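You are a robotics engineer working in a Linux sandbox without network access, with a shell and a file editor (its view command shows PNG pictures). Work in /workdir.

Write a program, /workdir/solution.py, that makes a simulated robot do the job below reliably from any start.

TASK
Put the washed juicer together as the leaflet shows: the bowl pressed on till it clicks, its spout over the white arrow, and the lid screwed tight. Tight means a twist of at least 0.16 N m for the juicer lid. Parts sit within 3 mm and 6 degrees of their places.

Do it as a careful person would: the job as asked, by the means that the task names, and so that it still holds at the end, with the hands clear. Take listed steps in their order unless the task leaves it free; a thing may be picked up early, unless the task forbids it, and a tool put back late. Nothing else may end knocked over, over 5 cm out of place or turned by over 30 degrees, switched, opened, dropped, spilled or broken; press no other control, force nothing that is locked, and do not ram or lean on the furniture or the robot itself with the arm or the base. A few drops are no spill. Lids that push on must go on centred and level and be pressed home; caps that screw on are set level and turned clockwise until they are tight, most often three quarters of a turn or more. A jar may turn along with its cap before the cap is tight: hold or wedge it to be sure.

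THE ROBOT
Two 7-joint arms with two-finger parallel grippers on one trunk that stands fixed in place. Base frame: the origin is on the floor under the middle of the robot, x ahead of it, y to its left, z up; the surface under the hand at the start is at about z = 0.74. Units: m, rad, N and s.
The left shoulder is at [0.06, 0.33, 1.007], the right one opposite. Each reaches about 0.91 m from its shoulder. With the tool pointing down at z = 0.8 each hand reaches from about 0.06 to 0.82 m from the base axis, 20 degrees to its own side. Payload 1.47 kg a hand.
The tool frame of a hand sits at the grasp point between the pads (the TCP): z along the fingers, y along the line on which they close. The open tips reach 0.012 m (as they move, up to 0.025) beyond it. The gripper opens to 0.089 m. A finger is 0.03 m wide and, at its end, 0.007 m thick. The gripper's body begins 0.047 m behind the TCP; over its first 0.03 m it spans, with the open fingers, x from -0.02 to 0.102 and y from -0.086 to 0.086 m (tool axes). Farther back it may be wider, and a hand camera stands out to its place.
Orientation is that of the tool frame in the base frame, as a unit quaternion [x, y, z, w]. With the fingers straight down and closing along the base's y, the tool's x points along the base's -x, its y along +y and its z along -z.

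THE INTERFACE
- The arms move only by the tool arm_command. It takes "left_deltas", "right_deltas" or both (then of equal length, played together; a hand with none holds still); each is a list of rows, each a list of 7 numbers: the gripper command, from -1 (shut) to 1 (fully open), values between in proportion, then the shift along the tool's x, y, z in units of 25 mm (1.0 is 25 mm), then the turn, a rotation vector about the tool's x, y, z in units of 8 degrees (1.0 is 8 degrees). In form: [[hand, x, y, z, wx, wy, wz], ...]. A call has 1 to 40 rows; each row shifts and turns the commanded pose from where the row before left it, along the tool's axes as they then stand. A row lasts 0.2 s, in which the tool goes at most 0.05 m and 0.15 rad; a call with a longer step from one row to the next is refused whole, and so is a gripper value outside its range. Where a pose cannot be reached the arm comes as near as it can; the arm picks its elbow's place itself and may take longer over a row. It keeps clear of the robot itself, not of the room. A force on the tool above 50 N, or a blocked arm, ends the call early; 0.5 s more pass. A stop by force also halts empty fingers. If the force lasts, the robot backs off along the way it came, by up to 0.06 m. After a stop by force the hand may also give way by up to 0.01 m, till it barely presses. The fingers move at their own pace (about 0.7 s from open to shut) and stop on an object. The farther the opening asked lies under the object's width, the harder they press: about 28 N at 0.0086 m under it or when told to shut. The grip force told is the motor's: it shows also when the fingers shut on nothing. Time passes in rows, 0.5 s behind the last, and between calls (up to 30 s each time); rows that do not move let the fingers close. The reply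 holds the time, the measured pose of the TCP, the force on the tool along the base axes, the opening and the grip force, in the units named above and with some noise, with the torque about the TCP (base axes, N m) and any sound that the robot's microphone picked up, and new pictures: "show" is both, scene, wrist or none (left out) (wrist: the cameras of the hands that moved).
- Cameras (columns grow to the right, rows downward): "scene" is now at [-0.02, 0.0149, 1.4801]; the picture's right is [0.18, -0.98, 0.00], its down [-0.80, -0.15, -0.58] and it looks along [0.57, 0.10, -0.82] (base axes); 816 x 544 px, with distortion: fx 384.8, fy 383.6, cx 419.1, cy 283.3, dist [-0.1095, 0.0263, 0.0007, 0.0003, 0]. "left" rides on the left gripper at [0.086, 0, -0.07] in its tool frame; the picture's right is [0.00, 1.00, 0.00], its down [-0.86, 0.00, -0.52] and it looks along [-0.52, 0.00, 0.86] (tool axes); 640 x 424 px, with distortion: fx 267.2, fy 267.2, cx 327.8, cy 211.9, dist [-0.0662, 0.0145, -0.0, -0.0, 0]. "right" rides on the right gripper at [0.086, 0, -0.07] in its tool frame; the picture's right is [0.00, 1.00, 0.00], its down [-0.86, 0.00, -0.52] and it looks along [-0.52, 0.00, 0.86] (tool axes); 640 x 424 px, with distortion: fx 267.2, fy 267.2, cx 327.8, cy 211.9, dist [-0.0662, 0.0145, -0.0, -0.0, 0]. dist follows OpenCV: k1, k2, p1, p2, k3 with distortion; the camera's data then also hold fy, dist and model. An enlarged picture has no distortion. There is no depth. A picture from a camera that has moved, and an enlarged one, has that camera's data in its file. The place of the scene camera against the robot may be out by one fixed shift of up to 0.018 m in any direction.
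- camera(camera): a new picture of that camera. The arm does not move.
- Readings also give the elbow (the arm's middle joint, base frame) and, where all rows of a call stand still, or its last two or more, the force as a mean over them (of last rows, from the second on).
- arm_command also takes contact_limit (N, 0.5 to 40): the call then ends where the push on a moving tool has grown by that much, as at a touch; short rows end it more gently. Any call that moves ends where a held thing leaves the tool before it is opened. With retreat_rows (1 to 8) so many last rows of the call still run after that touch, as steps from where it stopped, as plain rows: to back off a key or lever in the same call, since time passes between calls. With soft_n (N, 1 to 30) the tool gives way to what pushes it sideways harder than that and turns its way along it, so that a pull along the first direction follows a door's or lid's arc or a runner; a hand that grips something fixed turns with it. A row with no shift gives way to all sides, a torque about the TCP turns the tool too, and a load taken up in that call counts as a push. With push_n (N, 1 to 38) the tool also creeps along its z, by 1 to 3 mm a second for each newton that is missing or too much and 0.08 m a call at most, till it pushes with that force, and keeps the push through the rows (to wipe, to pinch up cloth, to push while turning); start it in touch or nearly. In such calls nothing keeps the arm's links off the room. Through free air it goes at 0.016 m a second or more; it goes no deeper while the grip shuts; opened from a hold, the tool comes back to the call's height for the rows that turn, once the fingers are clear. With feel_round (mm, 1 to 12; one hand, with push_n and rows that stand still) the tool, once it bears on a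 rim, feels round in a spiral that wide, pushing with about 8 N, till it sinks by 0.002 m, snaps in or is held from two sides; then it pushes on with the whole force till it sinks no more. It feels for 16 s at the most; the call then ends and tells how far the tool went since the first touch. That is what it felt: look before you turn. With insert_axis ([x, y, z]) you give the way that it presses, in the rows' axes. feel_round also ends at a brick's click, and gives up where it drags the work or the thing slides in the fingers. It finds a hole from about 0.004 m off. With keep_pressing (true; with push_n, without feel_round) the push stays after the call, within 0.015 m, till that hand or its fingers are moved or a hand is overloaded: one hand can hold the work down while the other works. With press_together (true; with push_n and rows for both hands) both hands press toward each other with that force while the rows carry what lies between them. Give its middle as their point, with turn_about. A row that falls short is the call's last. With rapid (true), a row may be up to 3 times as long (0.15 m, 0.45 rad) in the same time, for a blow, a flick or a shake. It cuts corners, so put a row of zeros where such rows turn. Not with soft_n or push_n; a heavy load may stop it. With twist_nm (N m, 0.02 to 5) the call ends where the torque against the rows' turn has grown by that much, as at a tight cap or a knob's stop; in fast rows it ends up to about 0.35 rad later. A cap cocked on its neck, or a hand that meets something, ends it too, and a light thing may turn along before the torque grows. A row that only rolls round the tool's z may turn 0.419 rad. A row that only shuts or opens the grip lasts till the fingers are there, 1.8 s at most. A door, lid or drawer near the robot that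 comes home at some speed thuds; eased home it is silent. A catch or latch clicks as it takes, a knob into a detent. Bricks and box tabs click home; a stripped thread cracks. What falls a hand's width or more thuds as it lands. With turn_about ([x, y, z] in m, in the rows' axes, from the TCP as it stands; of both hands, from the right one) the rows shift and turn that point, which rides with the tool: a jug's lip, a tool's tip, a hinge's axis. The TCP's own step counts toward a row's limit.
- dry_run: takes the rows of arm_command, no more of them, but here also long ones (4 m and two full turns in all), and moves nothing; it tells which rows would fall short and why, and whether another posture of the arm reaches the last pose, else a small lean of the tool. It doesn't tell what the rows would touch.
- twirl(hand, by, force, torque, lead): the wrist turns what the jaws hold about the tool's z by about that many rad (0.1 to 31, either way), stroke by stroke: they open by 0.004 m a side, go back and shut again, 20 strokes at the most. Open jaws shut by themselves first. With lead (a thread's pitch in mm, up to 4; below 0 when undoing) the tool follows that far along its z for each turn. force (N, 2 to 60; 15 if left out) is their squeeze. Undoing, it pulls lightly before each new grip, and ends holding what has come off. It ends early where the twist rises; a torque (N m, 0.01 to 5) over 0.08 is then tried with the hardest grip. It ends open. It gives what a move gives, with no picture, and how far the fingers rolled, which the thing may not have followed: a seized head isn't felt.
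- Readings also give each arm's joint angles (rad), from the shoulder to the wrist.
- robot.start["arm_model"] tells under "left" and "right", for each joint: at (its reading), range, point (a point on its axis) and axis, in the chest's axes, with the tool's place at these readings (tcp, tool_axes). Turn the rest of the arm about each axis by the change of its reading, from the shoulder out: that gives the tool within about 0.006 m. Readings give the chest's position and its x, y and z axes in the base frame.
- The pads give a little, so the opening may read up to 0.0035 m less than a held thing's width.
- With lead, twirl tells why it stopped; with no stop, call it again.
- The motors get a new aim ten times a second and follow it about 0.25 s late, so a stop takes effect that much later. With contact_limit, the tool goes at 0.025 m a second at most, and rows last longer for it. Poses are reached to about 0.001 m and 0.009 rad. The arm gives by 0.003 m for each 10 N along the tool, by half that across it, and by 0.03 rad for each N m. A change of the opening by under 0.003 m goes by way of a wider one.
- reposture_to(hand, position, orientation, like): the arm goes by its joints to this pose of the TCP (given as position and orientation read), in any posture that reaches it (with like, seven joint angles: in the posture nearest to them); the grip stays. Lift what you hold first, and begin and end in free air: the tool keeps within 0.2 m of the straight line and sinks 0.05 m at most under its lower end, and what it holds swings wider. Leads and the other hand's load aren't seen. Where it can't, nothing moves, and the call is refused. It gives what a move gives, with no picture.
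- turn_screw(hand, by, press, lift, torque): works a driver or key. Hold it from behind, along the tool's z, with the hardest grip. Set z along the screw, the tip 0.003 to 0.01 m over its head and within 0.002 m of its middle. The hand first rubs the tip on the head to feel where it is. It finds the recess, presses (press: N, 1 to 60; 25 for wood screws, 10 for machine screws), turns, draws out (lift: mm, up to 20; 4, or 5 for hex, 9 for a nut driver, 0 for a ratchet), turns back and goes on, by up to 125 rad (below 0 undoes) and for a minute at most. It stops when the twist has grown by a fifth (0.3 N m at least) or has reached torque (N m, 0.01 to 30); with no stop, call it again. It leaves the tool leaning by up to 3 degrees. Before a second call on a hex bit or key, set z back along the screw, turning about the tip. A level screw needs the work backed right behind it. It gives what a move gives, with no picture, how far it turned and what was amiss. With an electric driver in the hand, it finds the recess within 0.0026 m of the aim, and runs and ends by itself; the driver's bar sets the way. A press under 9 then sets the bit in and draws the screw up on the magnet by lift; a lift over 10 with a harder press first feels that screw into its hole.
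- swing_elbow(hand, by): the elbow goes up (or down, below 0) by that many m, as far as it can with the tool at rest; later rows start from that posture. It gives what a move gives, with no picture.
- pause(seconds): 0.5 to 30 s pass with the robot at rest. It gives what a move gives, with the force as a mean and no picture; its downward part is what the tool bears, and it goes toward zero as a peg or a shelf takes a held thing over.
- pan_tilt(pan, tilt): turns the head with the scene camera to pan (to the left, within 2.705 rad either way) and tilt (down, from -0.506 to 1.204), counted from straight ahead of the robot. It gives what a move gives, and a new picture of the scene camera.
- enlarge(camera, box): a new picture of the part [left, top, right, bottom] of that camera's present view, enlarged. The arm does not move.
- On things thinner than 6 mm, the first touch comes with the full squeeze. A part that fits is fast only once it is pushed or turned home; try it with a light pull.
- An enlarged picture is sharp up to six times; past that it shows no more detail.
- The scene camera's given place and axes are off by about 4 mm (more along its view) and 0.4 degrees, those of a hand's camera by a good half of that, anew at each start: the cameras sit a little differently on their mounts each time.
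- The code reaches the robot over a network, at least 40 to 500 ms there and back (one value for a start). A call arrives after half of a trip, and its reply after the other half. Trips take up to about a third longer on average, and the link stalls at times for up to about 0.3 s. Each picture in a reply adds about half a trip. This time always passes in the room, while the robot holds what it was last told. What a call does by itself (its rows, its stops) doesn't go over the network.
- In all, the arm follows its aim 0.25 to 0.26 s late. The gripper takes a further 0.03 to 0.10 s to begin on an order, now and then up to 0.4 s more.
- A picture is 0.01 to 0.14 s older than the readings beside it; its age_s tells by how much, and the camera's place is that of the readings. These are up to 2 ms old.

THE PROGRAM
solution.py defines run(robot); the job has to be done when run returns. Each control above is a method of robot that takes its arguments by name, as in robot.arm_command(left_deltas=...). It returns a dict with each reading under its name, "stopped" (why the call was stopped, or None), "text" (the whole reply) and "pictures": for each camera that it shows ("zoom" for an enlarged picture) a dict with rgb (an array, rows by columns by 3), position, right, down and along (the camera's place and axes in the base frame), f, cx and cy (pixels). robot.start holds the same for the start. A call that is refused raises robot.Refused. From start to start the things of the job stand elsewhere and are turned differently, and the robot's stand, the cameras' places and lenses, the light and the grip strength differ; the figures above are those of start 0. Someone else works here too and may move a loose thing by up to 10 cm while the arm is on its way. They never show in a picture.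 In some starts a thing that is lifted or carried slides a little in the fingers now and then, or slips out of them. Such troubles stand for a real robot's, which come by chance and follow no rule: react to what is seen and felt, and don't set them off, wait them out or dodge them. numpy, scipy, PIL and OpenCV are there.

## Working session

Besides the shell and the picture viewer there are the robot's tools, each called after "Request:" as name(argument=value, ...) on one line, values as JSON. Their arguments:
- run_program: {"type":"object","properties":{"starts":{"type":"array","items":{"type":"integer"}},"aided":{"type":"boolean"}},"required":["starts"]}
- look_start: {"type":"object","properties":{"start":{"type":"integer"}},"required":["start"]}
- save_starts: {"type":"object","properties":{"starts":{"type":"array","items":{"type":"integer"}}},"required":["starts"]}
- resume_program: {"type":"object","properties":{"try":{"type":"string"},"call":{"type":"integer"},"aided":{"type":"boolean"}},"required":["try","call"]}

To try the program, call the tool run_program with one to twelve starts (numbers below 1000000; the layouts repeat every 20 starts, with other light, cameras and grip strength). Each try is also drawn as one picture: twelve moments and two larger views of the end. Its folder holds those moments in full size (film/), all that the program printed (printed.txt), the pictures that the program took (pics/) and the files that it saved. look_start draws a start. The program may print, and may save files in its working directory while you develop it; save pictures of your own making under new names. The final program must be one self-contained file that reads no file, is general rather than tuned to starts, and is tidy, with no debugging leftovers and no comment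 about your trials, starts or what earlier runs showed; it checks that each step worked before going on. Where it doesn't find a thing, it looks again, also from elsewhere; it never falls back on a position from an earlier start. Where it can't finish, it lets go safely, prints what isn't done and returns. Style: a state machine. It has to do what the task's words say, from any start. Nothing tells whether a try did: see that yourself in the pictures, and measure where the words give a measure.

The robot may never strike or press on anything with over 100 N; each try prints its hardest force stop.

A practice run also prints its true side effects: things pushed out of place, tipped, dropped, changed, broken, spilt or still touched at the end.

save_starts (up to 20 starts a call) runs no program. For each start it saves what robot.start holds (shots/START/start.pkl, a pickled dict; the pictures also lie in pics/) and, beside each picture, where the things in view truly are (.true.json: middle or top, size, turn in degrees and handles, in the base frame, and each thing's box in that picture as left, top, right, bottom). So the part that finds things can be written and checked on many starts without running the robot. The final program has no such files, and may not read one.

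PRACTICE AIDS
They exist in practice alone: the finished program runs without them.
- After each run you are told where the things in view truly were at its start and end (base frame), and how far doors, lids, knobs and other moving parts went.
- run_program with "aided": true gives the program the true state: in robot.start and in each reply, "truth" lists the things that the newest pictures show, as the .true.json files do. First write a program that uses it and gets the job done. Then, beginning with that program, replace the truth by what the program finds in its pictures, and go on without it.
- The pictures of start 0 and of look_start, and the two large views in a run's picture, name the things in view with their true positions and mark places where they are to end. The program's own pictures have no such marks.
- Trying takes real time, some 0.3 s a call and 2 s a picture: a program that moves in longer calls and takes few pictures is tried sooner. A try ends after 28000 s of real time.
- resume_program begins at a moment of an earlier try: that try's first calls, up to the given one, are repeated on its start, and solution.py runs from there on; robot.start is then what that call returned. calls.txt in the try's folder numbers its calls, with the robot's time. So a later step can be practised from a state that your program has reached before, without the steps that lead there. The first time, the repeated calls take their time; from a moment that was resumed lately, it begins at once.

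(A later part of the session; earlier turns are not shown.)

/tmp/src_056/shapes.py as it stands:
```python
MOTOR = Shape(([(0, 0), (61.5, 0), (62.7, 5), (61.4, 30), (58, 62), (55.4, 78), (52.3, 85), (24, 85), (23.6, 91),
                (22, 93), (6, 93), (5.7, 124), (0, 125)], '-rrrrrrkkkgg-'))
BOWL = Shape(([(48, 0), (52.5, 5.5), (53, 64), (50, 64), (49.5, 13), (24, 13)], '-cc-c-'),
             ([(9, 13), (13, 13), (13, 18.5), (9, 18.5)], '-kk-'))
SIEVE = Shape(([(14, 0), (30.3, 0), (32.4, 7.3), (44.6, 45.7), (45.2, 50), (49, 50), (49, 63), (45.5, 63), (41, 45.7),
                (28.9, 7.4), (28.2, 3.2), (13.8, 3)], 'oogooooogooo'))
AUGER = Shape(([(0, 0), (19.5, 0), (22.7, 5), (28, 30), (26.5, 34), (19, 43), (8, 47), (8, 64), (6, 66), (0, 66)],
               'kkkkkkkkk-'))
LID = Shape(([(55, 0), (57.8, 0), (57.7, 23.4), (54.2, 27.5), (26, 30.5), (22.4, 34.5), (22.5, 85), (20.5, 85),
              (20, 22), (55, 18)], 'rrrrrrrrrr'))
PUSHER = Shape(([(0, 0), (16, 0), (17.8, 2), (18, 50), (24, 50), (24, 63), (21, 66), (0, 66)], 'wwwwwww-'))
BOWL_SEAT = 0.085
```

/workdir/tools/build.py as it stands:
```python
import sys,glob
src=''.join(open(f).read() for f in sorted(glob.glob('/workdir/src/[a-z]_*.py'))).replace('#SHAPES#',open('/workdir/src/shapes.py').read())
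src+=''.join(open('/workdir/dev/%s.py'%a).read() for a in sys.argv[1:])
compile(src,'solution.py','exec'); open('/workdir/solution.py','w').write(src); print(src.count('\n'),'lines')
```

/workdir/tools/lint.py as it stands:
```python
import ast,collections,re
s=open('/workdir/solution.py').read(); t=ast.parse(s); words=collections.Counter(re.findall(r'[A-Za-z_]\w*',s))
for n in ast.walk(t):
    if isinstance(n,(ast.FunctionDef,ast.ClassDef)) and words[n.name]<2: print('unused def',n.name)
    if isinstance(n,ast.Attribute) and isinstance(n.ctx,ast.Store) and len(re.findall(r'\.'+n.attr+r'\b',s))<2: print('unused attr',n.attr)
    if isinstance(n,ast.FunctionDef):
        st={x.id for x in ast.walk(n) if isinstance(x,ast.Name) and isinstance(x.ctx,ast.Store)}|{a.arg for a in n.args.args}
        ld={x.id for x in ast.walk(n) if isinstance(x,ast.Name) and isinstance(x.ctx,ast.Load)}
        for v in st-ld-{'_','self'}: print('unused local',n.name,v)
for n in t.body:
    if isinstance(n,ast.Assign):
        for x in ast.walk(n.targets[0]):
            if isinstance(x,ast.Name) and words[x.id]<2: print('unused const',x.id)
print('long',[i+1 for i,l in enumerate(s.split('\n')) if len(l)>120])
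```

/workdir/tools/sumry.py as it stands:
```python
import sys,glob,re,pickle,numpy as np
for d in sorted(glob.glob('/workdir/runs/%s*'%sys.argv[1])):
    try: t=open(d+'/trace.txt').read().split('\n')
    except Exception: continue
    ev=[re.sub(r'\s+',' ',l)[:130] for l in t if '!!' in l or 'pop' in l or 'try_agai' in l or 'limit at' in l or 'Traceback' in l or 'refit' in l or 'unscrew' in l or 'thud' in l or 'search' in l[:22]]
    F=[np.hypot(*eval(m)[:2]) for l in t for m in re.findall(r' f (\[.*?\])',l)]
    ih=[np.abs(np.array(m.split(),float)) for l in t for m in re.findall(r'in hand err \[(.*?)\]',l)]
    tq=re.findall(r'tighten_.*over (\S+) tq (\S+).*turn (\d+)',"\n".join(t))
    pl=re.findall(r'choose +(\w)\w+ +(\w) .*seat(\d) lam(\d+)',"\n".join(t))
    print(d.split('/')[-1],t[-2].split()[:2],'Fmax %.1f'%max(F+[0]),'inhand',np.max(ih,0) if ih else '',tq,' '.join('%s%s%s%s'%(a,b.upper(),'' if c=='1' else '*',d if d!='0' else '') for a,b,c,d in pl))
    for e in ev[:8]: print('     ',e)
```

Request:
run_program(starts=[181,182,183,184,185,186,187,188,189,190,191,192], aided=true)

```text
start 181: the program ran to its end; ended at 343 s after 173 calls; force stops 0; side effects: none; picture: runs/058_start181/film.png
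truly, at the start (base frame, m): juicer sieve middle [0.784, -0.091, 0.771], turned 125.0 degrees; juicer auger middle [0.531, -0.04, 0.773], turned 116.0 degrees; juicer pusher middle [0.496, 0.079, 0.773], turned -125.0 degrees; juicer bowl middle [0.732, 0.302, 0.772], turned -86.0 degrees; juicer lid middle [0.551, 0.251, 0.782], turned 72.0 degrees; juicer motor middle [0.67, 0.075, 0.802], turned -90.0 degrees; blue bottle hood middle [0.565, 0.465, 0.762], turned 90.0 degrees
truly, at the end (base frame, m): juicer sieve middle [0.67, 0.074, 0.87], turned 143.0 degrees; juicer pusher middle [0.671, 0.076, 0.947], turned -110.0 degrees; juicer bowl middle [0.649, 0.064, 0.857], turned -90.0 degrees; juicer lid middle [0.67, 0.075, 0.922], turned 49.0 degrees; yellow bottle collar middle [0.555, 0.555, 0.751], turned 90.0 degrees; blue bottle hood middle [0.565, 0.465, 0.762], turned 90.0 degrees; filter seal middle [0.63, -0.715, 0.76], turned 90.0 degrees; blue bottle collar middle [0.645, 0.555, 0.751], turned 90.0 degrees; filter seal middle [0.63, -0.79, 0.76], turned 90.0 degrees; mineral cartridge middle [0.705, -0.575, 0.785], turned 90.0 degrees; pink bottle hood middle [0.655, 0.465, 0.762], turned 90.0 degrees; seal board middle [0.63, -0.79, 0.749], turned -90.0 degrees
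The juicer is put together.

start 182: the program ran to its end; ended at 436 s after 201 calls; force stops 0; side effects: none; picture: runs/058_start182/film.png
truly, at the start (base frame, m): juicer sieve middle [0.695, -0.195, 0.771], turned 19.0 degrees; juicer auger middle [0.524, -0.239, 0.773], turned 32.0 degrees; juicer pusher middle [0.436, -0.135, 0.773], turned -161.0 degrees; juicer bowl middle [0.622, 0.225, 0.772], turned 166.0 degrees; juicer lid middle [0.414, 0.059, 0.782], turned 72.0 degrees; juicer motor middle [0.57, -0.025, 0.802], turned -90.0 degrees; blue bottle hood middle [0.465, 0.365, 0.762], turned 90.0 degrees; pink bottle hood middle [0.555, 0.365, 0.762], turned 90.0 degrees
truly, at the end (base frame, m): juicer sieve middle [0.57, -0.025, 0.87], turned 36.0 degrees; juicer pusher middle [0.57, -0.025, 0.947], turned -101.0 degrees; juicer bowl middle [0.549, -0.036, 0.857], turned -91.0 degrees; juicer lid middle [0.57, -0.025, 0.922], turned 128.0 degrees; yellow bottle collar middle [0.455, 0.455, 0.751], turned 90.0 degrees; mineral cartridge middle [0.605, -0.675, 0.785], turned 90.0 degrees; baby bottle caddy middle [0.595, 0.675, 0.76], turned -90.0 degrees; filter seal middle [0.53, -0.815, 0.76], turned 90.0 degrees; blue bottle collar middle [0.545, 0.455, 0.751], turned 90.0 degrees; blue bottle hood middle [0.465, 0.365, 0.762], turned 90.0 degrees; sediment cartridge middle [0.655, -0.605, 0.785], turned 90.0 degrees; pink bottle hood middle [0.555, 0.365, 0.762], turned 90.0 degrees; filter seal middle [0.53, -0.89, 0.76], turned 90.0 degrees; pink bottle collar middle [0.635, 0.455, 0.751], turned 90.0 degrees; blue baby bottle middle [0.465, 0.975, 0.8], turned -130.0 degrees; seal board middle [0.53, -0.89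, 0.749], turned -90.0 degrees
carry: the part slipped out of the fingers
The juicer is put together.

start 183: the program ran to its end; ended at 325 s after 173 calls; force stops 0; side effects: none; picture: runs/058_start183/film.png
truly, at the start (base frame, m): juicer sieve middle [0.411, 0.052, 0.771], turned -40.0 degrees; juicer auger middle [0.594, -0.04, 0.773], turned -14.0 degrees; juicer pusher middle [0.482, -0.071, 0.773], turned -97.0 degrees; juicer bowl middle [0.63, 0.342, 0.772], turned -73.0 degrees; juicer lid middle [0.457, 0.344, 0.782], turned 169.0 degrees; juicer motor middle [0.57, 0.075, 0.802], turned -90.0 degrees; blue bottle hood middle [0.465, 0.465, 0.762], turned 90.0 degrees; pink bottle hood middle [0.555, 0.465, 0.762], turned 90.0 degrees; yellow bottle collar middle [0.455, 0.555, 0.751], turned 90.0 degrees; yellow bottle hood middle [0.645, 0.465, 0.762], turned 90.0 degrees
truly, at the end (base frame, m): juicer sieve middle [0.569, 0.076, 0.87], turned -27.0 degrees; juicer pusher middle [0.569, 0.076, 0.947], turned -68.0 degrees; juicer bowl middle [0.549, 0.064, 0.857], turned -89.0 degrees; juicer lid middle [0.57, 0.075, 0.922], turned 141.0 degrees; yellow bottle collar middle [0.455, 0.555, 0.751], turned 90.0 degrees; blue bottle hood middle [0.465, 0.465, 0.762], turned 90.0 degrees; filter seal middle [0.53, -0.715, 0.76], turned 90.0 degrees; blue bottle collar middle [0.545, 0.555, 0.751], turned 90.0 degrees; mineral cartridge middle [0.605, -0.575, 0.785], turned 90.0 degrees; pink bottle hood middle [0.555, 0.465, 0.762], turned 90.0 degrees; filter seal middle [0.53, -0.79, 0.76], turned 90.0 degrees; seal board middle [0.53, -0.79, 0.749], turned -90.0 degrees; baby bottle caddy middle [0.595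, 0.775, 0.76], turned -90.0 degrees; sediment cartridge middle [0.655, -0.505, 0.785], turned 90.0 degrees; pink bottle collar middle [0.635, 0.555, 0.751], turned 90.0 degrees; filter seal middle [0.53, -0.865, 0.76], turned 90.0 degrees
The juicer is put together.

start 184: the program ran to its end; ended at 316 s after 177 calls; force stops 0; side effects: none; picture: runs/058_start184/film.png
truly, at the start (base frame, m): juicer sieve middle [0.667, -0.181, 0.771], turned 41.0 degrees; juicer auger middle [0.412, -0.044, 0.773], turned -130.0 degrees; juicer pusher middle [0.413, -0.133, 0.773], turned 89.0 degrees; juicer bowl middle [0.674, 0.175, 0.772], turned -98.0 degrees; juicer lid middle [0.479, 0.134, 0.782], turned -116.0 degrees; juicer motor middle [0.57, -0.025, 0.802], turned -90.0 degrees; blue bottle hood middle [0.465, 0.365, 0.762], turned 90.0 degrees; pink bottle hood middle [0.555, 0.365, 0.762], turned 90.0 degrees
truly, at the end (base frame, m): juicer sieve middle [0.571, -0.025, 0.87], turned 55.0 degrees; juicer pusher middle [0.57, -0.026, 0.947], turned 118.0 degrees; juicer bowl middle [0.549, -0.036, 0.857], turned -90.0 degrees; juicer lid middle [0.57, -0.025, 0.922], turned -116.0 degrees; yellow bottle collar middle [0.455, 0.455, 0.751], turned 90.0 degrees; mineral cartridge middle [0.605, -0.675, 0.785], turned 90.0 degrees; baby bottle caddy middle [0.595, 0.675, 0.76], turned -90.0 degrees; filter seal middle [0.53, -0.815, 0.76], turned 90.0 degrees; blue bottle collar middle [0.545, 0.455, 0.751], turned 90.0 degrees; sediment cartridge middle [0.655, -0.605, 0.785], turned 90.0 degrees; blue bottle hood middle [0.465, 0.365, 0.762], turned 90.0 degrees; pink bottle hood middle [0.555, 0.365, 0.762], turned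 90.0 degrees; filter seal middle [0.53, -0.89, 0.76], turned 90.0 degrees; pink bottle collar middle [0.635, 0.455, 0.751], turned 90.0 degrees; blue baby bottle middle [0.465, 0.975, 0.8], turned -130.0 degrees; seal board middle [0.53, -0.89, 0.749], turned -90.0 degrees
The juicer is put together.

start 185: the program ran to its end; ended at 319 s after 174 calls; force stops 0; side effects: none; picture: runs/058_start185/film.png
truly, at the start (base frame, m): juicer sieve middle [0.657, -0.291, 0.771], turned -168.0 degrees; juicer auger middle [0.776, -0.072, 0.773], turned -39.0 degrees; juicer pusher middle [0.48, -0.142, 0.773], turned -170.0 degrees; juicer bowl middle [0.688, 0.098, 0.772], turned 174.0 degrees; juicer lid middle [0.511, 0.055, 0.782], turned 82.0 degrees; blue bottle hood middle [0.515, 0.265, 0.762], turned 90.0 degrees; juicer motor middle [0.62, -0.125, 0.802], turned -90.0 degrees; pink bottle hood middle [0.605, 0.265, 0.762], turned 90.0 degrees; yellow bottle collar middle [0.505, 0.355, 0.751], turned 90.0 degrees
truly, at the end (base frame, m): juicer sieve middle [0.62, -0.125, 0.87], turned -150.0 degrees; juicer auger middle [0.621, -0.125, 0.877], turned -32.0 degrees; juicer pusher middle [0.621, -0.125, 0.947], turned 175.0 degrees; juicer bowl middle [0.599, -0.136, 0.857], turned -90.0 degrees; juicer lid middle [0.62, -0.125, 0.922], turned 59.0 degrees; blue baby bottle middle [0.515, 0.875, 0.8], turned -130.0 degrees; baby bottle caddy middle [0.645, 0.575, 0.76], turned -90.0 degrees; pink baby bottle middle [0.6, 0.875, 0.8], turned 90.0 degrees; mineral cartridge middle [0.655, -0.775, 0.785], turned 90.0 degrees; yellow bottle collar middle [0.505, 0.355, 0.751], turned 90.0 degrees; sediment cartridge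 middle [0.705, -0.705, 0.785], turned 90.0 degrees
The juicer is put together.

start 186: the program ran to its end; ended at 338 s after 189 calls; force stops 0; side effects: none; picture: runs/058_start186/film.png
truly, at the start (base frame, m): juicer sieve middle [0.693, -0.131, 0.771], turned -23.0 degrees; juicer auger middle [0.479, -0.031, 0.773], turned 4.0 degrees; juicer pusher middle [0.438, 0.072, 0.773], turned -86.0 degrees; juicer bowl middle [0.709, 0.289, 0.772], turned -70.0 degrees; juicer lid middle [0.469, 0.28, 0.782], turned 139.0 degrees; blue bottle hood middle [0.515, 0.415, 0.762], turned 90.0 degrees; pink bottle hood middle [0.605, 0.415, 0.762], turned 90.0 degrees; juicer motor middle [0.62, 0.025, 0.802], turned -90.0 degrees; yellow bottle collar middle [0.505, 0.505, 0.751], turned 90.0 degrees
truly, at the end (base frame, m): juicer sieve middle [0.62, 0.026, 0.87], turned -37.0 degrees; juicer pusher middle [0.62, 0.025, 0.947], turned -71.0 degrees; juicer bowl middle [0.599, 0.014, 0.857], turned -89.0 degrees; juicer lid middle [0.62, 0.025, 0.922], turned 129.0 degrees; yellow bottle collar middle [0.505, 0.505, 0.751], turned 90.0 degrees; blue bottle hood middle [0.515, 0.415, 0.762], turned 90.0 degrees; filter seal middle [0.58, -0.765, 0.76], turned 90.0 degrees; mineral cartridge middle [0.655, -0.625, 0.785], turned 90.0 degrees; blue bottle collar middle [0.595, 0.505, 0.751], turned 90.0 degrees; filter seal middle [0.58, -0.84, 0.76], turned 90.0 degrees; baby bottle caddy middle [0.645, 0.725, 0.76], turned -90.0 degrees; pink bottle hood middle [0.605, 0.415, 0.762], turned 90.0 degrees; seal board middle [0.58, -0.84, 0.749], turned -90.0 degrees; sediment cartridge middle [0.705, -0.555, 0.785], turned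 90.0 degrees
The juicer is put together.

start 187: the program ran to its end; ended at 370 s after 209 calls; force stops 0; side effects: none; picture: runs/058_start187/film.png
truly, at the start (base frame, m): juicer sieve middle [0.625, -0.177, 0.771], turned 44.0 degrees; juicer auger middle [0.406, 0.008, 0.773], turned 43.0 degrees; juicer pusher middle [0.495, -0.214, 0.773], turned 85.0 degrees; juicer bowl middle [0.658, 0.227, 0.772], turned 81.0 degrees; juicer lid middle [0.449, 0.2, 0.782], turned -61.0 degrees; juicer motor middle [0.57, -0.025, 0.802], turned -90.0 degrees; blue bottle hood middle [0.465, 0.365, 0.762], turned 90.0 degrees; pink bottle hood middle [0.555, 0.365, 0.762], turned 90.0 degrees
truly, at the end (base frame, m): juicer sieve middle [0.57, -0.025, 0.87], turned 42.0 degrees; juicer pusher middle [0.571, -0.025, 0.947], turned 105.0 degrees; juicer bowl middle [0.549, -0.036, 0.857], turned -90.0 degrees; juicer lid middle [0.57, -0.025, 0.922], turned -68.0 degrees; yellow bottle collar middle [0.455, 0.455, 0.751], turned 90.0 degrees; mineral cartridge middle [0.605, -0.675, 0.785], turned 90.0 degrees; baby bottle caddy middle [0.595, 0.675, 0.76], turned -90.0 degrees; filter seal middle [0.53, -0.815, 0.76], turned 90.0 degrees; blue bottle collar middle [0.545, 0.455, 0.751], turned 90.0 degrees; blue bottle hood middle [0.465, 0.365, 0.762], turned 90.0 degrees; sediment cartridge middle [0.655, -0.605, 0.785], turned 90.0 degrees; pink bottle hood middle [0.555, 0.365, 0.762], turned 90.0 degrees; filter seal middle [0.53, -0.89, 0.76], turned 90.0 degrees; pink bottle collar middle [0.635, 0.455, 0.751], turned 90.0 degrees; blue baby bottle middle [0.465, 0.975, 0.8], turned -130.0 degrees; seal board middle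 [0.53, -0.89, 0.749], turned -90.0 degrees
carry: the part slipped out of the fingers
The juicer is put together.

start 188: the program ran to its end; ended at 350 s after 199 calls; force stops 0; side effects: none; picture: runs/058_start188/film.png
truly, at the start (base frame, m): juicer sieve middle [0.724, -0.131, 0.771], turned -138.0 degrees; juicer auger middle [0.486, 0.028, 0.773], turned -110.0 degrees; juicer pusher middle [0.513, -0.194, 0.773], turned 114.0 degrees; juicer bowl middle [0.698, 0.261, 0.772], turned -30.0 degrees; juicer lid middle [0.525, 0.228, 0.782], turned 93.0 degrees; juicer motor middle [0.62, 0.025, 0.802], turned -90.0 degrees; blue bottle hood middle [0.515, 0.415, 0.762], turned 90.0 degrees
truly, at the end (base frame, m): juicer sieve middle [0.621, 0.025, 0.87], turned -124.0 degrees; juicer pusher middle [0.621, 0.026, 0.947], turned 102.0 degrees; juicer bowl middle [0.599, 0.014, 0.857], turned -90.0 degrees; juicer lid middle [0.62, 0.025, 0.922], turned 85.0 degrees; yellow bottle collar middle [0.505, 0.505, 0.751], turned 90.0 degrees; blue bottle hood middle [0.515, 0.415, 0.762], turned 90.0 degrees; filter seal middle [0.58, -0.765, 0.76], turned 90.0 degrees; mineral cartridge middle [0.655, -0.625, 0.785], turned 90.0 degrees; blue bottle collar middle [0.595, 0.505, 0.751], turned 90.0 degrees; filter seal middle [0.58, -0.84, 0.76], turned 90.0 degrees; pink bottle hood middle [0.605, 0.415, 0.762], turned 90.0 degrees; baby bottle caddy middle [0.645, 0.725, 0.76], turned -90.0 degrees; seal board middle [0.58, -0.84, 0.749], turned -90.0 degrees; sediment cartridge middle [0.705, -0.555, 0.785], turned 90.0 degrees
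carry: the part slipped out of the fingers
The juicer is put together.

start 189: the program ran to its end; ended at 411 s after 231 calls; force stops 0; side effects: none; picture: runs/058_start189/film.png
truly, at the start (base frame, m): juicer sieve middle [0.706, -0.227, 0.771], turned -85.0 degrees; juicer auger middle [0.471, -0.232, 0.773], turned 14.0 degrees; juicer pusher middle [0.6, -0.243, 0.773], turned 114.0 degrees; juicer bowl middle [0.673, 0.127, 0.772], turned 75.0 degrees; juicer lid middle [0.444, 0.061, 0.782], turned -139.0 degrees; juicer motor middle [0.62, -0.075, 0.802], turned -90.0 degrees; blue bottle hood middle [0.515, 0.315, 0.762], turned 90.0 degrees
truly, at the end (base frame, m): juicer sieve middle [0.62, -0.075, 0.87], turned 46.0 degrees; juicer auger middle [0.62, -0.075, 0.877], turned 34.0 degrees; juicer pusher middle [0.62, -0.076, 0.947], turned 160.0 degrees; juicer bowl middle [0.599, -0.086, 0.857], turned -89.0 degrees; juicer lid middle [0.62, -0.075, 0.922], turned -156.0 degrees; yellow bottle collar middle [0.505, 0.405, 0.751], turned 90.0 degrees; mineral cartridge middle [0.655, -0.725, 0.785], turned 90.0 degrees; baby bottle caddy middle [0.645, 0.625, 0.76], turned -90.0 degrees; blue baby bottle middle [0.515, 0.925, 0.8], turned -130.0 degrees; sediment cartridge middle [0.705, -0.655, 0.785], turned 90.0 degrees; blue bottle collar middle [0.595, 0.405, 0.751], turned 90.0 degrees; filter seal middle [0.58, -0.865, 0.76], turned 90.0 degrees
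carry: the part slipped out of the fingers
approach: the pusher is not where it was
The juicer is put together.

start 190: the program ran to its end; ended at 325 s after 183 calls; force stops 0; side effects: none; picture: runs/058_start190/film.png
truly, at the start (base frame, m): juicer sieve middle [0.674, -0.123, 0.771], turned 60.0 degrees; juicer auger middle [0.532, -0.122, 0.773], turned -97.0 degrees; juicer pusher middle [0.547, -0.196, 0.773], turned 83.0 degrees; juicer bowl middle [0.655, 0.212, 0.772], turned 11.0 degrees; juicer lid middle [0.453, 0.048, 0.782], turned 108.0 degrees; juicer motor middle [0.62, 0.025, 0.802], turned -90.0 degrees; blue bottle hood middle [0.515, 0.415, 0.762], turned 90.0 degrees
truly, at the end (base frame, m): juicer sieve middle [0.619, 0.025, 0.87], turned 45.0 degrees; juicer pusher middle [0.619, 0.026, 0.947], turned 99.0 degrees; juicer bowl middle [0.599, 0.014, 0.857], turned -89.0 degrees; juicer lid middle [0.62, 0.025, 0.922], turned 138.0 degrees; yellow bottle collar middle [0.505, 0.505, 0.751], turned 90.0 degrees; blue bottle hood middle [0.515, 0.415, 0.762], turned 90.0 degrees; filter seal middle [0.58, -0.765, 0.76], turned 90.0 degrees; mineral cartridge middle [0.655, -0.625, 0.785], turned 90.0 degrees; blue bottle collar middle [0.595, 0.505, 0.751], turned 90.0 degrees; filter seal middle [0.58, -0.84, 0.76], turned 90.0 degrees; baby bottle caddy middle [0.645, 0.725, 0.76], turned -90.0 degrees; pink bottle hood middle [0.605, 0.415, 0.762], turned 90.0 degrees; seal board middle [0.58, -0.84, 0.749], turned -90.0 degrees; sediment cartridge middle [0.705, -0.555, 0.785], turned 90.0 degrees
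The juicer is put together.

start 191: the program ran to its end; ended at 456 s after 198 calls; force stops 0; side effects: none; picture: runs/058_start191/film.png
truly, at the start (base frame, m): juicer sieve middle [0.768, -0.221, 0.771], turned -52.0 degrees; juicer auger middle [0.635, -0.236, 0.773], turned -121.0 degrees; juicer pusher middle [0.537, -0.085, 0.773], turned 112.0 degrees; juicer bowl middle [0.706, 0.184, 0.772], turned 178.0 degrees; juicer lid middle [0.516, 0.08, 0.782], turned -93.0 degrees; blue bottle hood middle [0.565, 0.315, 0.762], turned 90.0 degrees; juicer motor middle [0.67, -0.075, 0.802], turned -90.0 degrees
truly, at the end (base frame, m): juicer sieve middle [0.67, -0.075, 0.87], turned 12.0 degrees; juicer auger middle [0.67, -0.074, 0.877], turned -148.0 degrees; juicer pusher middle [0.67, -0.074, 0.947], turned 98.0 degrees; juicer bowl middle [0.649, -0.086, 0.857], turned -90.0 degrees; juicer lid middle [0.67, -0.075, 0.922], turned -101.0 degrees; yellow bottle collar middle [0.555, 0.405, 0.751], turned 90.0 degrees; blue baby bottle middle [0.565, 0.925, 0.8], turned -130.0 degrees
carry: the part slipped out of the fingers
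The juicer is put together.

start 192: the program ran to its end; ended at 333 s after 187 calls; force stops 0; side effects: none; picture: runs/058_start192/film.png
truly, at the start (base frame, m): juicer sieve middle [0.685, -0.149, 0.771], turned -51.0 degrees; juicer auger middle [0.512, -0.168, 0.773], turned 129.0 degrees; juicer pusher middle [0.498, -0.052, 0.773], turned 42.0 degrees; juicer bowl middle [0.722, 0.173, 0.772], turned -93.0 degrees; juicer lid middle [0.51, 0.182, 0.782], turned 165.0 degrees
truly, at the end (base frame, m): juicer sieve middle [0.621, 0.025, 0.87], turned -67.0 degrees; juicer auger middle [0.62, 0.025, 0.877], turned 148.0 degrees; juicer pusher middle [0.621, 0.026, 0.947], turned -18.0 degrees; juicer bowl middle [0.599, 0.014, 0.857], turned -90.0 degrees; juicer lid middle [0.62, 0.025, 0.922], turned 153.0 degrees; yellow bottle collar middle [0.505, 0.505, 0.751], turned 90.0 degrees; blue bottle hood middle [0.515, 0.415, 0.762], turned 90.0 degrees; filter seal middle [0.58, -0.765, 0.76], turned 90.0 degrees; mineral cartridge middle [0.655, -0.625, 0.785], turned 90.0 degrees; blue bottle collar middle [0.595, 0.505, 0.751], turned 90.0 degrees; filter seal middle [0.58, -0.84, 0.76], turned 90.0 degrees; baby bottle caddy middle [0.645, 0.725, 0.76], turned -90.0 degrees; pink bottle hood middle [0.605, 0.415, 0.762], turned 90.0 degrees; seal board middle [0.58, -0.84, 0.749], turned -90.0 degrees; sediment cartridge middle [0.705, -0.555, 0.785], turned 90.0 degrees
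The juicer is put together.
```

```bash
cd /workdir && python3 tools/sumry.py 058 | cut -c1-170; python3 tools/build.py && python3 tools/lint.py && cmp solution.py dev/cand_058.py && echo same; grep -n "#" solution.py | grep -v "^.*# ----" | cut -c1-150; grep -nE "open\(|pickle|truth|time\.sleep|pause" solution.py
```

```text
058_start181 ['173', '342.7'] Fmax 1.2 inhand [1.2 1.2 0.9] [('-1.1', '0.29', '357')] bL sR15 aR20 lL pL10
058_start182 ['201', '435.6'] Fmax 2.2 inhand [0.9 0.7 1.3] [('-1.4', '0.32', '351')] bL sR sR aR aR lL pR
       64 145.2 !! carry Trouble('the part slipped out of the fingers')
058_start183 ['173', '324.5'] Fmax 1.6 inhand [2.1 0.7 2.3] [('-1.9', '0.30', '342')] bL sR aR10 lL pR10
058_start184 ['177', '316.2'] Fmax 1.7 inhand [1.3 1.7 0.6] [('-2.2', '0.30', '351')] bL sR aL lL pR
058_start185 ['174', '318.8'] Fmax 1.7 inhand [1.1 1.9 1.3] [('-0.5', '0.29', '343')] bL20 sR aR20 lR pR30
058_start186 ['189', '338.3'] Fmax 0.9 inhand [1.3 1.  1.6] [('-1.3', '0.30', '344')] bL sR aL lL lL pL10
058_start187 ['209', '369.9'] Fmax 1.2 inhand [0.7 1.4 0.7] [('0.1', '0.29', '345')] bL sR sR aL aL lL pR
      100 174.7 !! carry Trouble('the part slipped out of the fingers')
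058_start188 ['199', '350.3'] Fmax 1.5 inhand [1.2 1.7 0.7] [('-0.5', '0.29', '341')] bL bL sR aR10 lL pR10 pR10
      170 302.5 !! carry Trouble('the part slipped out of the fingers')
058_start189 ['231', '410.8'] Fmax 1.1 inhand [1.6 0.9 1.8] [('-2.0', '0.42', '346')] bL sR sR aR lR pR pR*60 pR
       65 127.7 !! carry Trouble('the part slipped out of the fingers')
      181 327.5 !! approach Trouble('the pusher is not where it was')
058_start190 ['183', '324.5'] Fmax 1.7 inhand [1.3 0.6 0.8] [('-1.3', '0.58', '344')] bL bL sR aR10 lL pR10
058_start191 ['198', '455.8'] Fmax 1.3 inhand [1.5 1.4 1.6] [('0.5', '0.29', '348')] bL20 sR sR15 sR15 aR10 lR pR30
       65 155.0 !! carry Trouble('the part slipped out of the fingers')
058_start192 ['187', '332.5'] Fmax 2.9 inhand [1.5 0.7 1.2] [('0.5', '0.30', '341')] bL sR sR aR10 lL pR20
1673 lines
long []
same
20:PAD = 15 * MM                   # from the TCP along the fingers to the middle of the shut pads
651:    # The next four methods take one pose or an array of poses.
831:    edges: float                # the share of its outline that a clear picture shows
832:    tint: float                 # the least share of its surface that shows its colour
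833:    seat: float = 0.0           # its foot's height over the table once it is in place
834:    slack: float = 0.0          # how much higher it may stand before it is pressed or turned home
835:    steepest: float = 0.0       # the largest lean of the tool with which it can be put in
836:    rocks: float = 0.0          # the tilt from which it safely rocks back upright
837:    grips: tuple = ()           # the first one serves to put it in
839:    tried: tuple = ()           # the tool's poses in the grasps tried so far
840:    missed_at: tuple = ()       # places where it seemed to be, but a hand did not get it
868:    grasp: np.ndarray           # the tool's pose in the part's frame
869:    goal: np.ndarray            # the part's pose at the end
```

```bash
cd /workdir && cmp solution.py dev/cand_058.py && echo same && wc -l solution.py && python3 tools/lint.py; ls
```

```text
same
1673 solution.py
long []
dev
exp
pics
runs
shots
solution.py
src
start0
tools
```

```bash
cd /workdir && sed -n 1,420p solution.py
```

```text
"""Puts the juicer together: bowl, sieve, auger, lid and pusher go onto the motor in the leaflet's order.

Every part is a body of revolution whose outline is fitted to the pictures. A planner picks the hand, the grasp and
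the way; the state machine Assembly fetches each part, lines it up by sight, seats it by touch and checks the result.
Poses are 4 x 4 matrices in the base frame: T is a tool's, X a part's, with its origin in the middle of its foot.
"""
import math
import re
from dataclasses import dataclass

import cv2
import numpy as np
from scipy.spatial import ConvexHull
from scipy.spatial.transform import Rotation

TABLE = 0.74
UP = np.array([0.0, 0.0, 1.0])
DOWN = np.diag([-1.0, 1.0, -1.0])
MM, DEG = 0.001, math.pi / 180
PAD = 15 * MM                   # from the TCP along the fingers to the middle of the shut pads


# ---------------------------------------------------------------- geometry

def wrap(angle):
    return (angle + math.pi) % (2 * math.pi) - math.pi


def unit(v):
    return v / (np.linalg.norm(v, axis=-1, keepdims=True) + 1e-12)


def turn(vector):
    return cv2.Rodrigues(np.asarray(vector, float))[0]


def turn_vector(R):
    return Rotation.from_matrix(R).as_rotvec()


def rz(angle):
    return turn(angle * UP)


def level(angle):
    """The horizontal unit vector of this azimuth."""
    return np.array([math.cos(angle), math.sin(angle), 0.0])


def azimuth(v):
    return math.atan2(v[1], v[0])


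def pose(position=(0, 0, 0), R=np.eye(3)):
    T = np.eye(4)
    T[:3, :3], T[:3, 3] = R, position
    return T


def moved(T, shift):
    return pose(T[:3, 3] + shift, T[:3, :3])


def turned(T, vector, about):
    R = turn(vector)
    return pose(about + R @ (T[:3, 3] - about), R @ T[:3, :3])


def inverse(T):
    return pose(-T[:3, :3].T @ T[:3, 3], T[:3, :3].T)


def place(T, points):
    """The points as the pose T carries them, or as each of an array of poses does."""
    return np.asarray(points) @ np.swapaxes(T[..., :3, :3], -1, -2) + (T[:3, 3] if T.ndim == 2 else T[..., None, :3, 3])


def heading(T):
    """How far the y axis is turned about the vertical."""
    return np.arctan2(-T[..., 0, 1], T[..., 1, 1])


def tilt(X):
    return math.acos(np.clip(X[2, 2], -1, 1))


def righting(X):
    """The shortest turn that stands the z axis of X upright."""
    return unit(np.cross(X[:3, 2], UP)) * tilt(X)


def apart(A, B):
    return float(np.linalg.norm(A[:3, 3] - B[:3, 3]))


def swung_onto(A, B):
    """The pose on the axis of B that is least turned from A."""
    square = np.cross(A[:3, 2], B[:3, 2])
    angle = math.atan2(np.linalg.norm(square), A[:3, 2] @ B[:3, 2])
    return pose(B[:3, 3], turn(unit(square) * angle) @ A[:3, :3]) if angle < 3 else B


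def displacement(shape, A, B):
    """How far the foot or the top of a body lies apart between two poses."""
    ends = np.outer([0, shape.height], UP)
    return float(np.linalg.norm(place(A, ends) - place(B, ends), axis=1).max())


# ---------------------------------------------------------------- shapes

class Shape:
    """A body of revolution. Each loop lists (r, z) corners in mm, anticlockwise, with one colour letter a face."""

    CELL = 0.5 * MM

    def __init__(self, *loops):
        self.loops = loops
        corners = [np.array(c, float) * MM for c, _ in loops]
        self.start = np.vstack(corners)
        self.end = np.vstack([np.roll(c, -1, 0) for c in corners])
        self.colour = np.array([letter for _, letters in loops for letter in letters])
        first = np.cumsum([0] + [len(c) for c in corners])
        self.before = np.concatenate([np.roll(np.arange(a, b), 1) for a, b in zip(first, first[1:])])
        along = unit(self.end - self.start)
        self.normal = along[:, ::-1] * [1, -1]
        self.bend = np.arctan2(-(along * self.normal[self.before]).sum(1), (along * along[self.before]).sum(1))
        self.radius, self.height = self.start.max(0)
        opaque, whole = np.zeros((2, 640, 200), np.uint8)
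        for c, (_, letters) in zip(corners, loops):
            for image in (whole,) if CLEAR in letters else (whole, opaque):
                cv2.fillPoly(image, [np.round(c / self.CELL).astype(np.int32)], 1)
        self.solid = cv2.erode(opaque, np.ones((3, 3), np.uint8))
        self.outside = cv2.distanceTransform(1 - whole, cv2.DIST_L2, 5) * self.CELL
        self.hull = self.start[ConvexHull(self.start).vertices]
        self.cage = np.array([r * level(a) + z * UP for r, z in self.hull for a in np.arange(0, 360, 15) * DEG])
        self.middle = self.height / 2 * UP

    def rest_tilts(self):
        """The tilts at which the body can lie on a table, upright first."""
        sides = np.roll(self.hull, -1, 0) - self.hull
        tilts = [math.atan2(dz, dr) for dr, dz in sides if dz > 0 and math.hypot(dr, dz) > 20 * MM]
        return [0.0] + tilts + [math.pi] * bool(self.hull[self.hull[:, 1] == self.height, 0].max() > 15 * MM)

    def resting(self, spot, lean=0.0, toward=0.0):
        """Its pose on the table, the middle over the spot and the axis tilted toward that azimuth."""
        R = rz(toward) @ turn([0, lean, 0])
        return pose([*(spot[:2] - R[:2] @ self.middle), TABLE - (self.cage @ R[2]).min()], R)

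    def distance(self, points):
        """How far points, given in the body's frame, lie outside it."""
        cells = np.stack([np.hypot(points[..., 0], points[..., 1]), points[..., 2]], -1) / self.CELL
        near = np.clip(np.round(cells), 0, np.array(self.outside.shape[::-1]) - 1).astype(int)
        beyond = (cells - near) * self.CELL
        over, under = beyond.max(-1).clip(0), beyond.min(-1).clip(None, 0)
        return np.hypot(self.outside[near[..., 1], near[..., 0]] + over, under)

    def carrying(self, other, height):
        """This body with another one on its axis, the other's foot at that height."""
        return Shape(*self.loops, *[([(r, z + height / MM) for r, z in c], letters) for c, letters in other.loops])

    def hidden(self, points, eye):
        """Which of the points the body hides from the eye; both are given in its frame."""
        if not len(points):
            return np.zeros(0, bool)
        reach = np.arange(2 * MM, 0.11, 1.2 * MM, dtype=np.float32)[:, None, None]
        rays = points.astype(np.float32) + reach * unit(eye - points).astype(np.float32)
        r, z = np.hypot(rays[..., 0], rays[..., 1]) / self.CELL, rays[..., 2] / self.CELL
        return cv2.remap(self.solid, r, z, cv2.INTER_NEAREST).any(0)

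    def seen_from(self, eye, spacing):
        """Contour points with their tangents, and surface points with colours and areas, as seen from the eye."""
        far, side = math.hypot(eye[0], eye[1]), azimuth(eye)

        def facing(face, phi):
            n, corner = self.normal[face], self.start[face]
            return n[:, 0] * (far * np.cos(phi) - corner[:, 0]) + n[:, 1] * (eye[2] - corner[:, 1])

        def spun(rz_, phi):
            return np.c_[rz_[:, 0] * np.cos(phi + side), rz_[:, 0] * np.sin(phi + side), rz_[:, 1]]

        def spread(counts):
            counts = np.ceil(counts).astype(int)
            face = np.repeat(np.arange(len(counts)), counts)
            return face, (np.arange(len(face)) - np.repeat(np.cumsum(counts) - counts, counts) + 0.5) / counts[face]

        face, t = spread(2 * math.pi * self.start[:, 0] / spacing)
        phi, other = 2 * math.pi * t, self.before[face]
        a, b = facing(face, phi) > 0, facing(other, phi) > 0
        crease = (abs(self.bend[face]) > 35 * DEG) | (self.colour[face] != self.colour[other])
        keep = ((a != b) & (self.bend[face] > 0)) | (crease & (a | b))
        keep &= (self.colour[face] != UNSEEN) | (self.colour[other] != UNSEEN)
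        points = [spun(self.start[face], phi)[keep]]
        tangents = [spun(np.tile([1.0, 0.0], (len(phi), 1)), phi + math.pi / 2)[keep]]

        span = self.end - self.start
        length = np.linalg.norm(span, axis=1)
        outer = (self.normal[:, 0] > 0.05) & (self.colour != UNSEEN)
        slope = self.normal[:, 1] / np.where(outer, self.normal[:, 0], 1)
        graze = (self.start[:, 0] - slope * (eye[2] - self.start[:, 1])) / (far + 1e-9)
        face, t = spread(length / spacing * (outer & (abs(graze) < 1)))
        for sign in (-1, 1):
            phi = sign * np.arccos(graze[face])
            points.append(spun(self.start[face] + t[:, None] * span[face], phi))
            tangents.append(spun(unit(span[face]), phi))
        points, tangents = np.vstack(points), np.vstack(tangents)
        shown = ~self.hidden(points, eye)

        area = length * math.pi * (self.start[:, 0] + self.end[:, 0]) * (self.colour != UNSEEN)
        face, t = spread(area / (1.5 * spacing) ** 2)
        phi = np.arange(len(face)) * 2.39996
        skin = spun(self.start[face] + t[:, None] * span[face], phi)
        weight = np.maximum(facing(face, phi), 0) / np.linalg.norm(eye - skin, axis=1)
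        front = np.flatnonzero(weight > 0.1)
        front = front[~self.hidden(skin[front], eye)]
        return points[shown], tangents[shown], skin[front], self.colour[face[front]], weight[front]


RED, ORANGE, GREY, BLACK, WHITE, CLEAR, UNSEEN = 'rogkwc-'

MOTOR = Shape(([(0, 0), (61.5, 0), (62.7, 5), (61.4, 30), (58, 62), (55.4, 78), (52.3, 85), (24, 85), (23.6, 91),
                (22, 93), (6, 93), (5.7, 124), (0, 125)], '-rrrrrrkkkgg-'))
BOWL = Shape(([(48, 0), (52.5, 5.5), (53, 64), (50, 64), (49.5, 13), (24, 13)], '-cc-c-'),
             ([(9, 13), (13, 13), (13, 18.5), (9, 18.5)], '-kk-'))
SIEVE = Shape(([(14, 0), (30.3, 0), (32.4, 7.3), (44.6, 45.7), (45.2, 50), (49, 50), (49, 63), (45.5, 63), (41, 45.7),
                (28.9, 7.4), (28.2, 3.2), (13.8, 3)], 'oogooooogooo'))
AUGER = Shape(([(0, 0), (19.5, 0), (22.7, 5), (28, 30), (26.5, 34), (19, 43), (8, 47), (8, 64), (6, 66), (0, 66)],
               'kkkkkkkkk-'))
LID = Shape(([(55, 0), (57.8, 0), (57.7, 23.4), (54.2, 27.5), (26, 30.5), (22.4, 34.5), (22.5, 85), (20.5, 85),
              (20, 22), (55, 18)], 'rrrrrrrrrr'))
PUSHER = Shape(([(0, 0), (16, 0), (17.8, 2), (18, 50), (24, 50), (24, 63), (21, 66), (0, 66)], 'wwwwwww-'))
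BOWL_SEAT = 0.085

# ---------------------------------------------------------------- pictures

def ramp(values, none, full):
    return np.clip((values - none) / (full - none), 0, 1)


def blurred(image, sigma):
    return cv2.GaussianBlur(image, (0, 0), sigma)


def lookup(image, uv):
    if not uv.size:
        return np.zeros(uv.shape[:-1] + image.shape[2:])
    flat = np.asarray(uv, np.float32).reshape(-1, uv.shape[-2], 2)
    return cv2.remap(image, flat, None, cv2.INTER_LINEAR).reshape(uv.shape[:-1] + image.shape[2:])


def camera_pose(picture):
    return pose(picture['position'], np.array([picture[k] for k in ('right', 'down', 'along')]).T)


class View:
    """A picture with its camera, and the maps of colours and of edge directions that are made from it."""

    def __init__(self, picture, correction=np.eye(4), covers=()):
        self.given = camera_pose(picture)
        self.T = self.given @ correction
        self.focal = np.array([picture['f'], picture.get('fy', picture['f'])])
        self.centre = np.array([picture['cx'], picture['cy']])
        self.distortion = picture.get('dist', [0] * 5)
        rgb = blurred(picture['rgb'].astype(np.float32), 0.8)
        self.size = np.array(rgb.shape[1::-1])
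        self.open = np.zeros(rgb.shape[:2], np.float32)
        self.open[3:-3, 3:-3] = 1
        for corners in covers:
            outline = cv2.convexHull(self.project(corners).astype(np.float32))
            cv2.fillConvexPoly(self.open, np.round(outline).astype(np.int32), 0)
        self.map_colours(rgb)
        self.map_edges(rgb)

    def map_colours(self, rgb):
        """Colours are judged against the green table, which shows the light's strength and cast."""
        r, g, b = np.moveaxis(np.log(rgb + 10), 2, 0)
        light, green, warm = (r + g + b) / 3, g - (r + b) / 2, (r - b) / 2
        table = green > 0.7 * np.percentile(green, 90)
        table &= light >= np.percentile(light[table], 40)
        self.light, warm, green = (light - np.median(light[table]), warm - np.median(warm[table]),
                                   green - np.median(green[table]))
        grey = ramp(green, -0.025, -0.06) * ramp(green, -0.32, -0.24) * ramp(abs(warm), 0.24, 0.14)
        self.colours = {
            RED: ramp(green, -0.25, -0.4) * ramp(warm, 0.15, 0.3),
            ORANGE: ramp(warm, 0.15, 0.3) * ramp(green, -0.42, -0.3) * ramp(green, 0.16, 0.08),
            BLACK: ramp(self.light, -0.4, -0.8) * ramp(green, 0.02, -0.03) * ramp(warm, 0.3, 0.2),
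            WHITE: ramp(self.light, -0.5, -0.1) * grey,
            CLEAR: ramp(self.light, -0.8, -0.5) * grey,
            GREY: ramp(green, 0.03, -0.03) * ramp(green, -0.4, -0.3)}
        self.table = ramp(green, -0.07, -0.04) * ramp(abs(warm), 0.2, 0.15)

    def map_edges(self, rgb):
        """Each pixel holds (cos, sin) of twice the edge's direction; faint and strong edges count alike."""
        mix = np.array([[0.33, 0.33, 0.33], [-1.25, 2.5, -1.25], [0.6, 0, -0.6]], np.float32)
        channels = rgb @ mix.T
        gx, gy = (cv2.Sobel(channels, cv2.CV_32F, *d, scale=1 / 8) for d in ((1, 0), (0, 1)))
        tensor = np.dstack([(gx * gx - gy * gy).sum(2), 2 * (gx * gy).sum(2)])
        strongest = cv2.dilate(np.linalg.norm(tensor, axis=2), np.ones((5, 5), np.uint8))
        faint = (0.012 * blurred(channels[..., 0], 3) + 1.0) ** 2
        self.edges = {0: tensor * (self.open / (strongest + faint))[..., None]}

    def edge_map(self, width):
        """The edge map widened to about that many pixels."""
        sigma = min((0, 1.5, 3, 6), key=lambda s: abs(s + 1 - width))
        if sigma not in self.edges:
            self.edges[sigma] = blurred(self.edges[0], sigma) * math.hypot(1, sigma) ** 0.75
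        return self.edges[sigma]

    def project(self, points, T=None):
        local = place(inverse(self.T if T is None else T), points)
        xy = np.clip(local[..., :2] / np.maximum(local[..., 2:], 1e-3), -3, 3)
        x, y = xy[..., 0], xy[..., 1]
        k1, k2, p1, p2, k3 = self.distortion
        r2 = x * x + y * y
        k = 1 + r2 * (k1 + r2 * (k2 + r2 * k3))
        return self.centre + self.focal * np.stack([x * k + 2 * p1 * x * y + p2 * (r2 + 2 * x * x),
                                                    y * k + 2 * p2 * x * y + p1 * (r2 + 2 * y * y)], -1)


# ---------------------------------------------------------------- fitting shapes to pictures

@dataclass
class Match:
    X: np.ndarray
    edges: float = 0.0
    colour: float = 0.0

    @property
    def score(self):
        return self.edges + 0.5 * self.colour


class Outline:
    """A shape at a pose as one view shows it, and how that moves in the picture under small twists."""

    def __init__(self, view, shape, X, others=(), spacing=None):
        self.view = view
        eye = view.T[:3, 3]
        self.pivot = place(X, shape.middle)
        spacing = spacing or (shape.radius + shape.height) / 40
        points, tangents, skin, colour, weight = shape.seen_from(place(inverse(X), eye), spacing)
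        points, tangents, skin = place(X, points), tangents @ X[:3, :3].T, place(X, skin)

        def in_sight(P):
            free = lookup(view.open, view.project(P)[None])[0] > 0.5
            for other, Y in others:
                free &= ~other.hidden(place(inverse(Y), P), place(inverse(Y), eye))
            return free

        keep, front = in_sight(points), in_sight(skin)
        self.share = keep.sum() / max(len(keep), 1)
        self.points, self.skin, self.colour, self.weight = points[keep], skin[front], colour[front], weight[front]
        self.uv = view.project(self.points)
        self.normal = unit(view.project(self.points + 1e-4 * tangents[keep]) - self.uv)[:, ::-1] * [1, -1]
        self.twice = np.c_[self.normal[:, 0] ** 2 - self.normal[:, 1] ** 2, 2 * self.normal.prod(1)]
        self.usable = keep.sum() >= 12 and front.sum() >= 3

    def flow(self, points, twists):
        """Picture motion of the points for each twist (shift, turn about the pivot): twists x points x 2."""
        motion = twists[:, None, :3] + np.cross(twists[:, None, 3:], points - self.pivot)
        return (self.view.project(points + 0.01 * motion) - self.view.project(points)) / 0.01

    def agreement(self, twists, amounts, width):
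        """Edge and colour agreement, each up to 1, for each row of amounts of the twists."""
        def spots(points):
            return self.view.project(points) + np.tensordot(amounts, self.flow(points, twists), 1)
        edges = (lookup(self.view.edge_map(width), spots(self.points)) * self.twice).sum(2)
        uv, colour = spots(self.skin), 0
        for letter in set(self.colour):
            these = self.colour == letter
            colour = colour + lookup(self.view.colours[letter], uv[:, these]) @ self.weight[these]
        return np.clip(edges, 0, 1).mean(1), colour / self.weight.sum()

    def pull(self, twists, width):
        """Weighted equations that draw each contour point along its normal to the edge nearby."""
        steps = np.linspace(-2.5, 2.5, 21)[:, None] * width
        found = (lookup(self.view.edges[0], self.uv + steps[..., None] * self.normal) * self.twice).sum(2)
        votes = np.maximum(found, 0) ** 3 * np.exp(-0.5 * (steps / width) ** 2)
        total = votes.sum(0) * width / 4
        weight = np.sqrt(total / (total + 0.2))
        offset = (votes * steps).sum(0) / (votes.sum(0) + 1e-9)
        return (self.flow(self.points, twists) * self.normal).sum(2).T * weight[:, None], offset * weight

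    def twisted(self, X, twist):
        return moved(turned(X, twist[3:], self.pivot), twist[:3])


def freedoms(shift=(0, 0, 0), turns=(0, 0, 0), axes=np.eye(3)):
    """Twists of one standard deviation along and about the given axes."""
    rows = [np.r_[s * a, 0, 0, 0] for s, a in zip(shift, axes.T) if s]
    return np.array(rows + [np.r_[0, 0, 0, t * a] for t, a in zip(turns, axes.T) if t])


def fit(view, shape, X, twists, others=(), rounds=3, polish=True):
    """The pose near X that suits the picture best: a shrinking random search, then least squares on the edges."""
    random = np.random.default_rng(0)
    total, spread = np.zeros(len(twists)), np.eye(len(twists))
    for _ in range(rounds):
        outline = Outline(view, shape, X, others, (shape.radius + shape.height) / 20)
        if not outline.usable:
            return Match(X)
        motion = np.tensordot(spread, outline.flow(outline.points, twists), 1)
        width = 0.25 * np.linalg.norm((motion * outline.normal).sum(2), axis=0).mean()
        amounts = random.standard_normal((200 * len(twists), len(twists))) @ spread
        amounts[0] = 0
        edges, colour = outline.agreement(twists, amounts, width)
        best = amounts[np.argsort(-edges - 0.5 * colour + 0.004 * ((total + amounts) ** 2).sum(1))[:12]]
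        total, X = total + best[0], outline.twisted(X, best[0] @ twists)
        scatter = (best - best[0]).T @ (best - best[0]) / len(best)
        spread = np.linalg.cholesky(0.7 * scatter + 0.04 * spread.T @ spread).T
    for width in (2.5, 2, 1.5, 1.5) if polish else ():
        outline = Outline(view, shape, X, others)
        if not outline.usable:
            return Match(X)
        A, b = outline.pull(twists, width)
        step = np.linalg.solve(A.T @ A + 8 * np.eye(len(twists)), A.T @ b - 8 * total)
        total, X = total + step, outline.twisted(X, step @ twists)
    return judged(view, shape, X, others, 1 if polish else 3)


def judged(view, shape, X, others=(), width=1):
```

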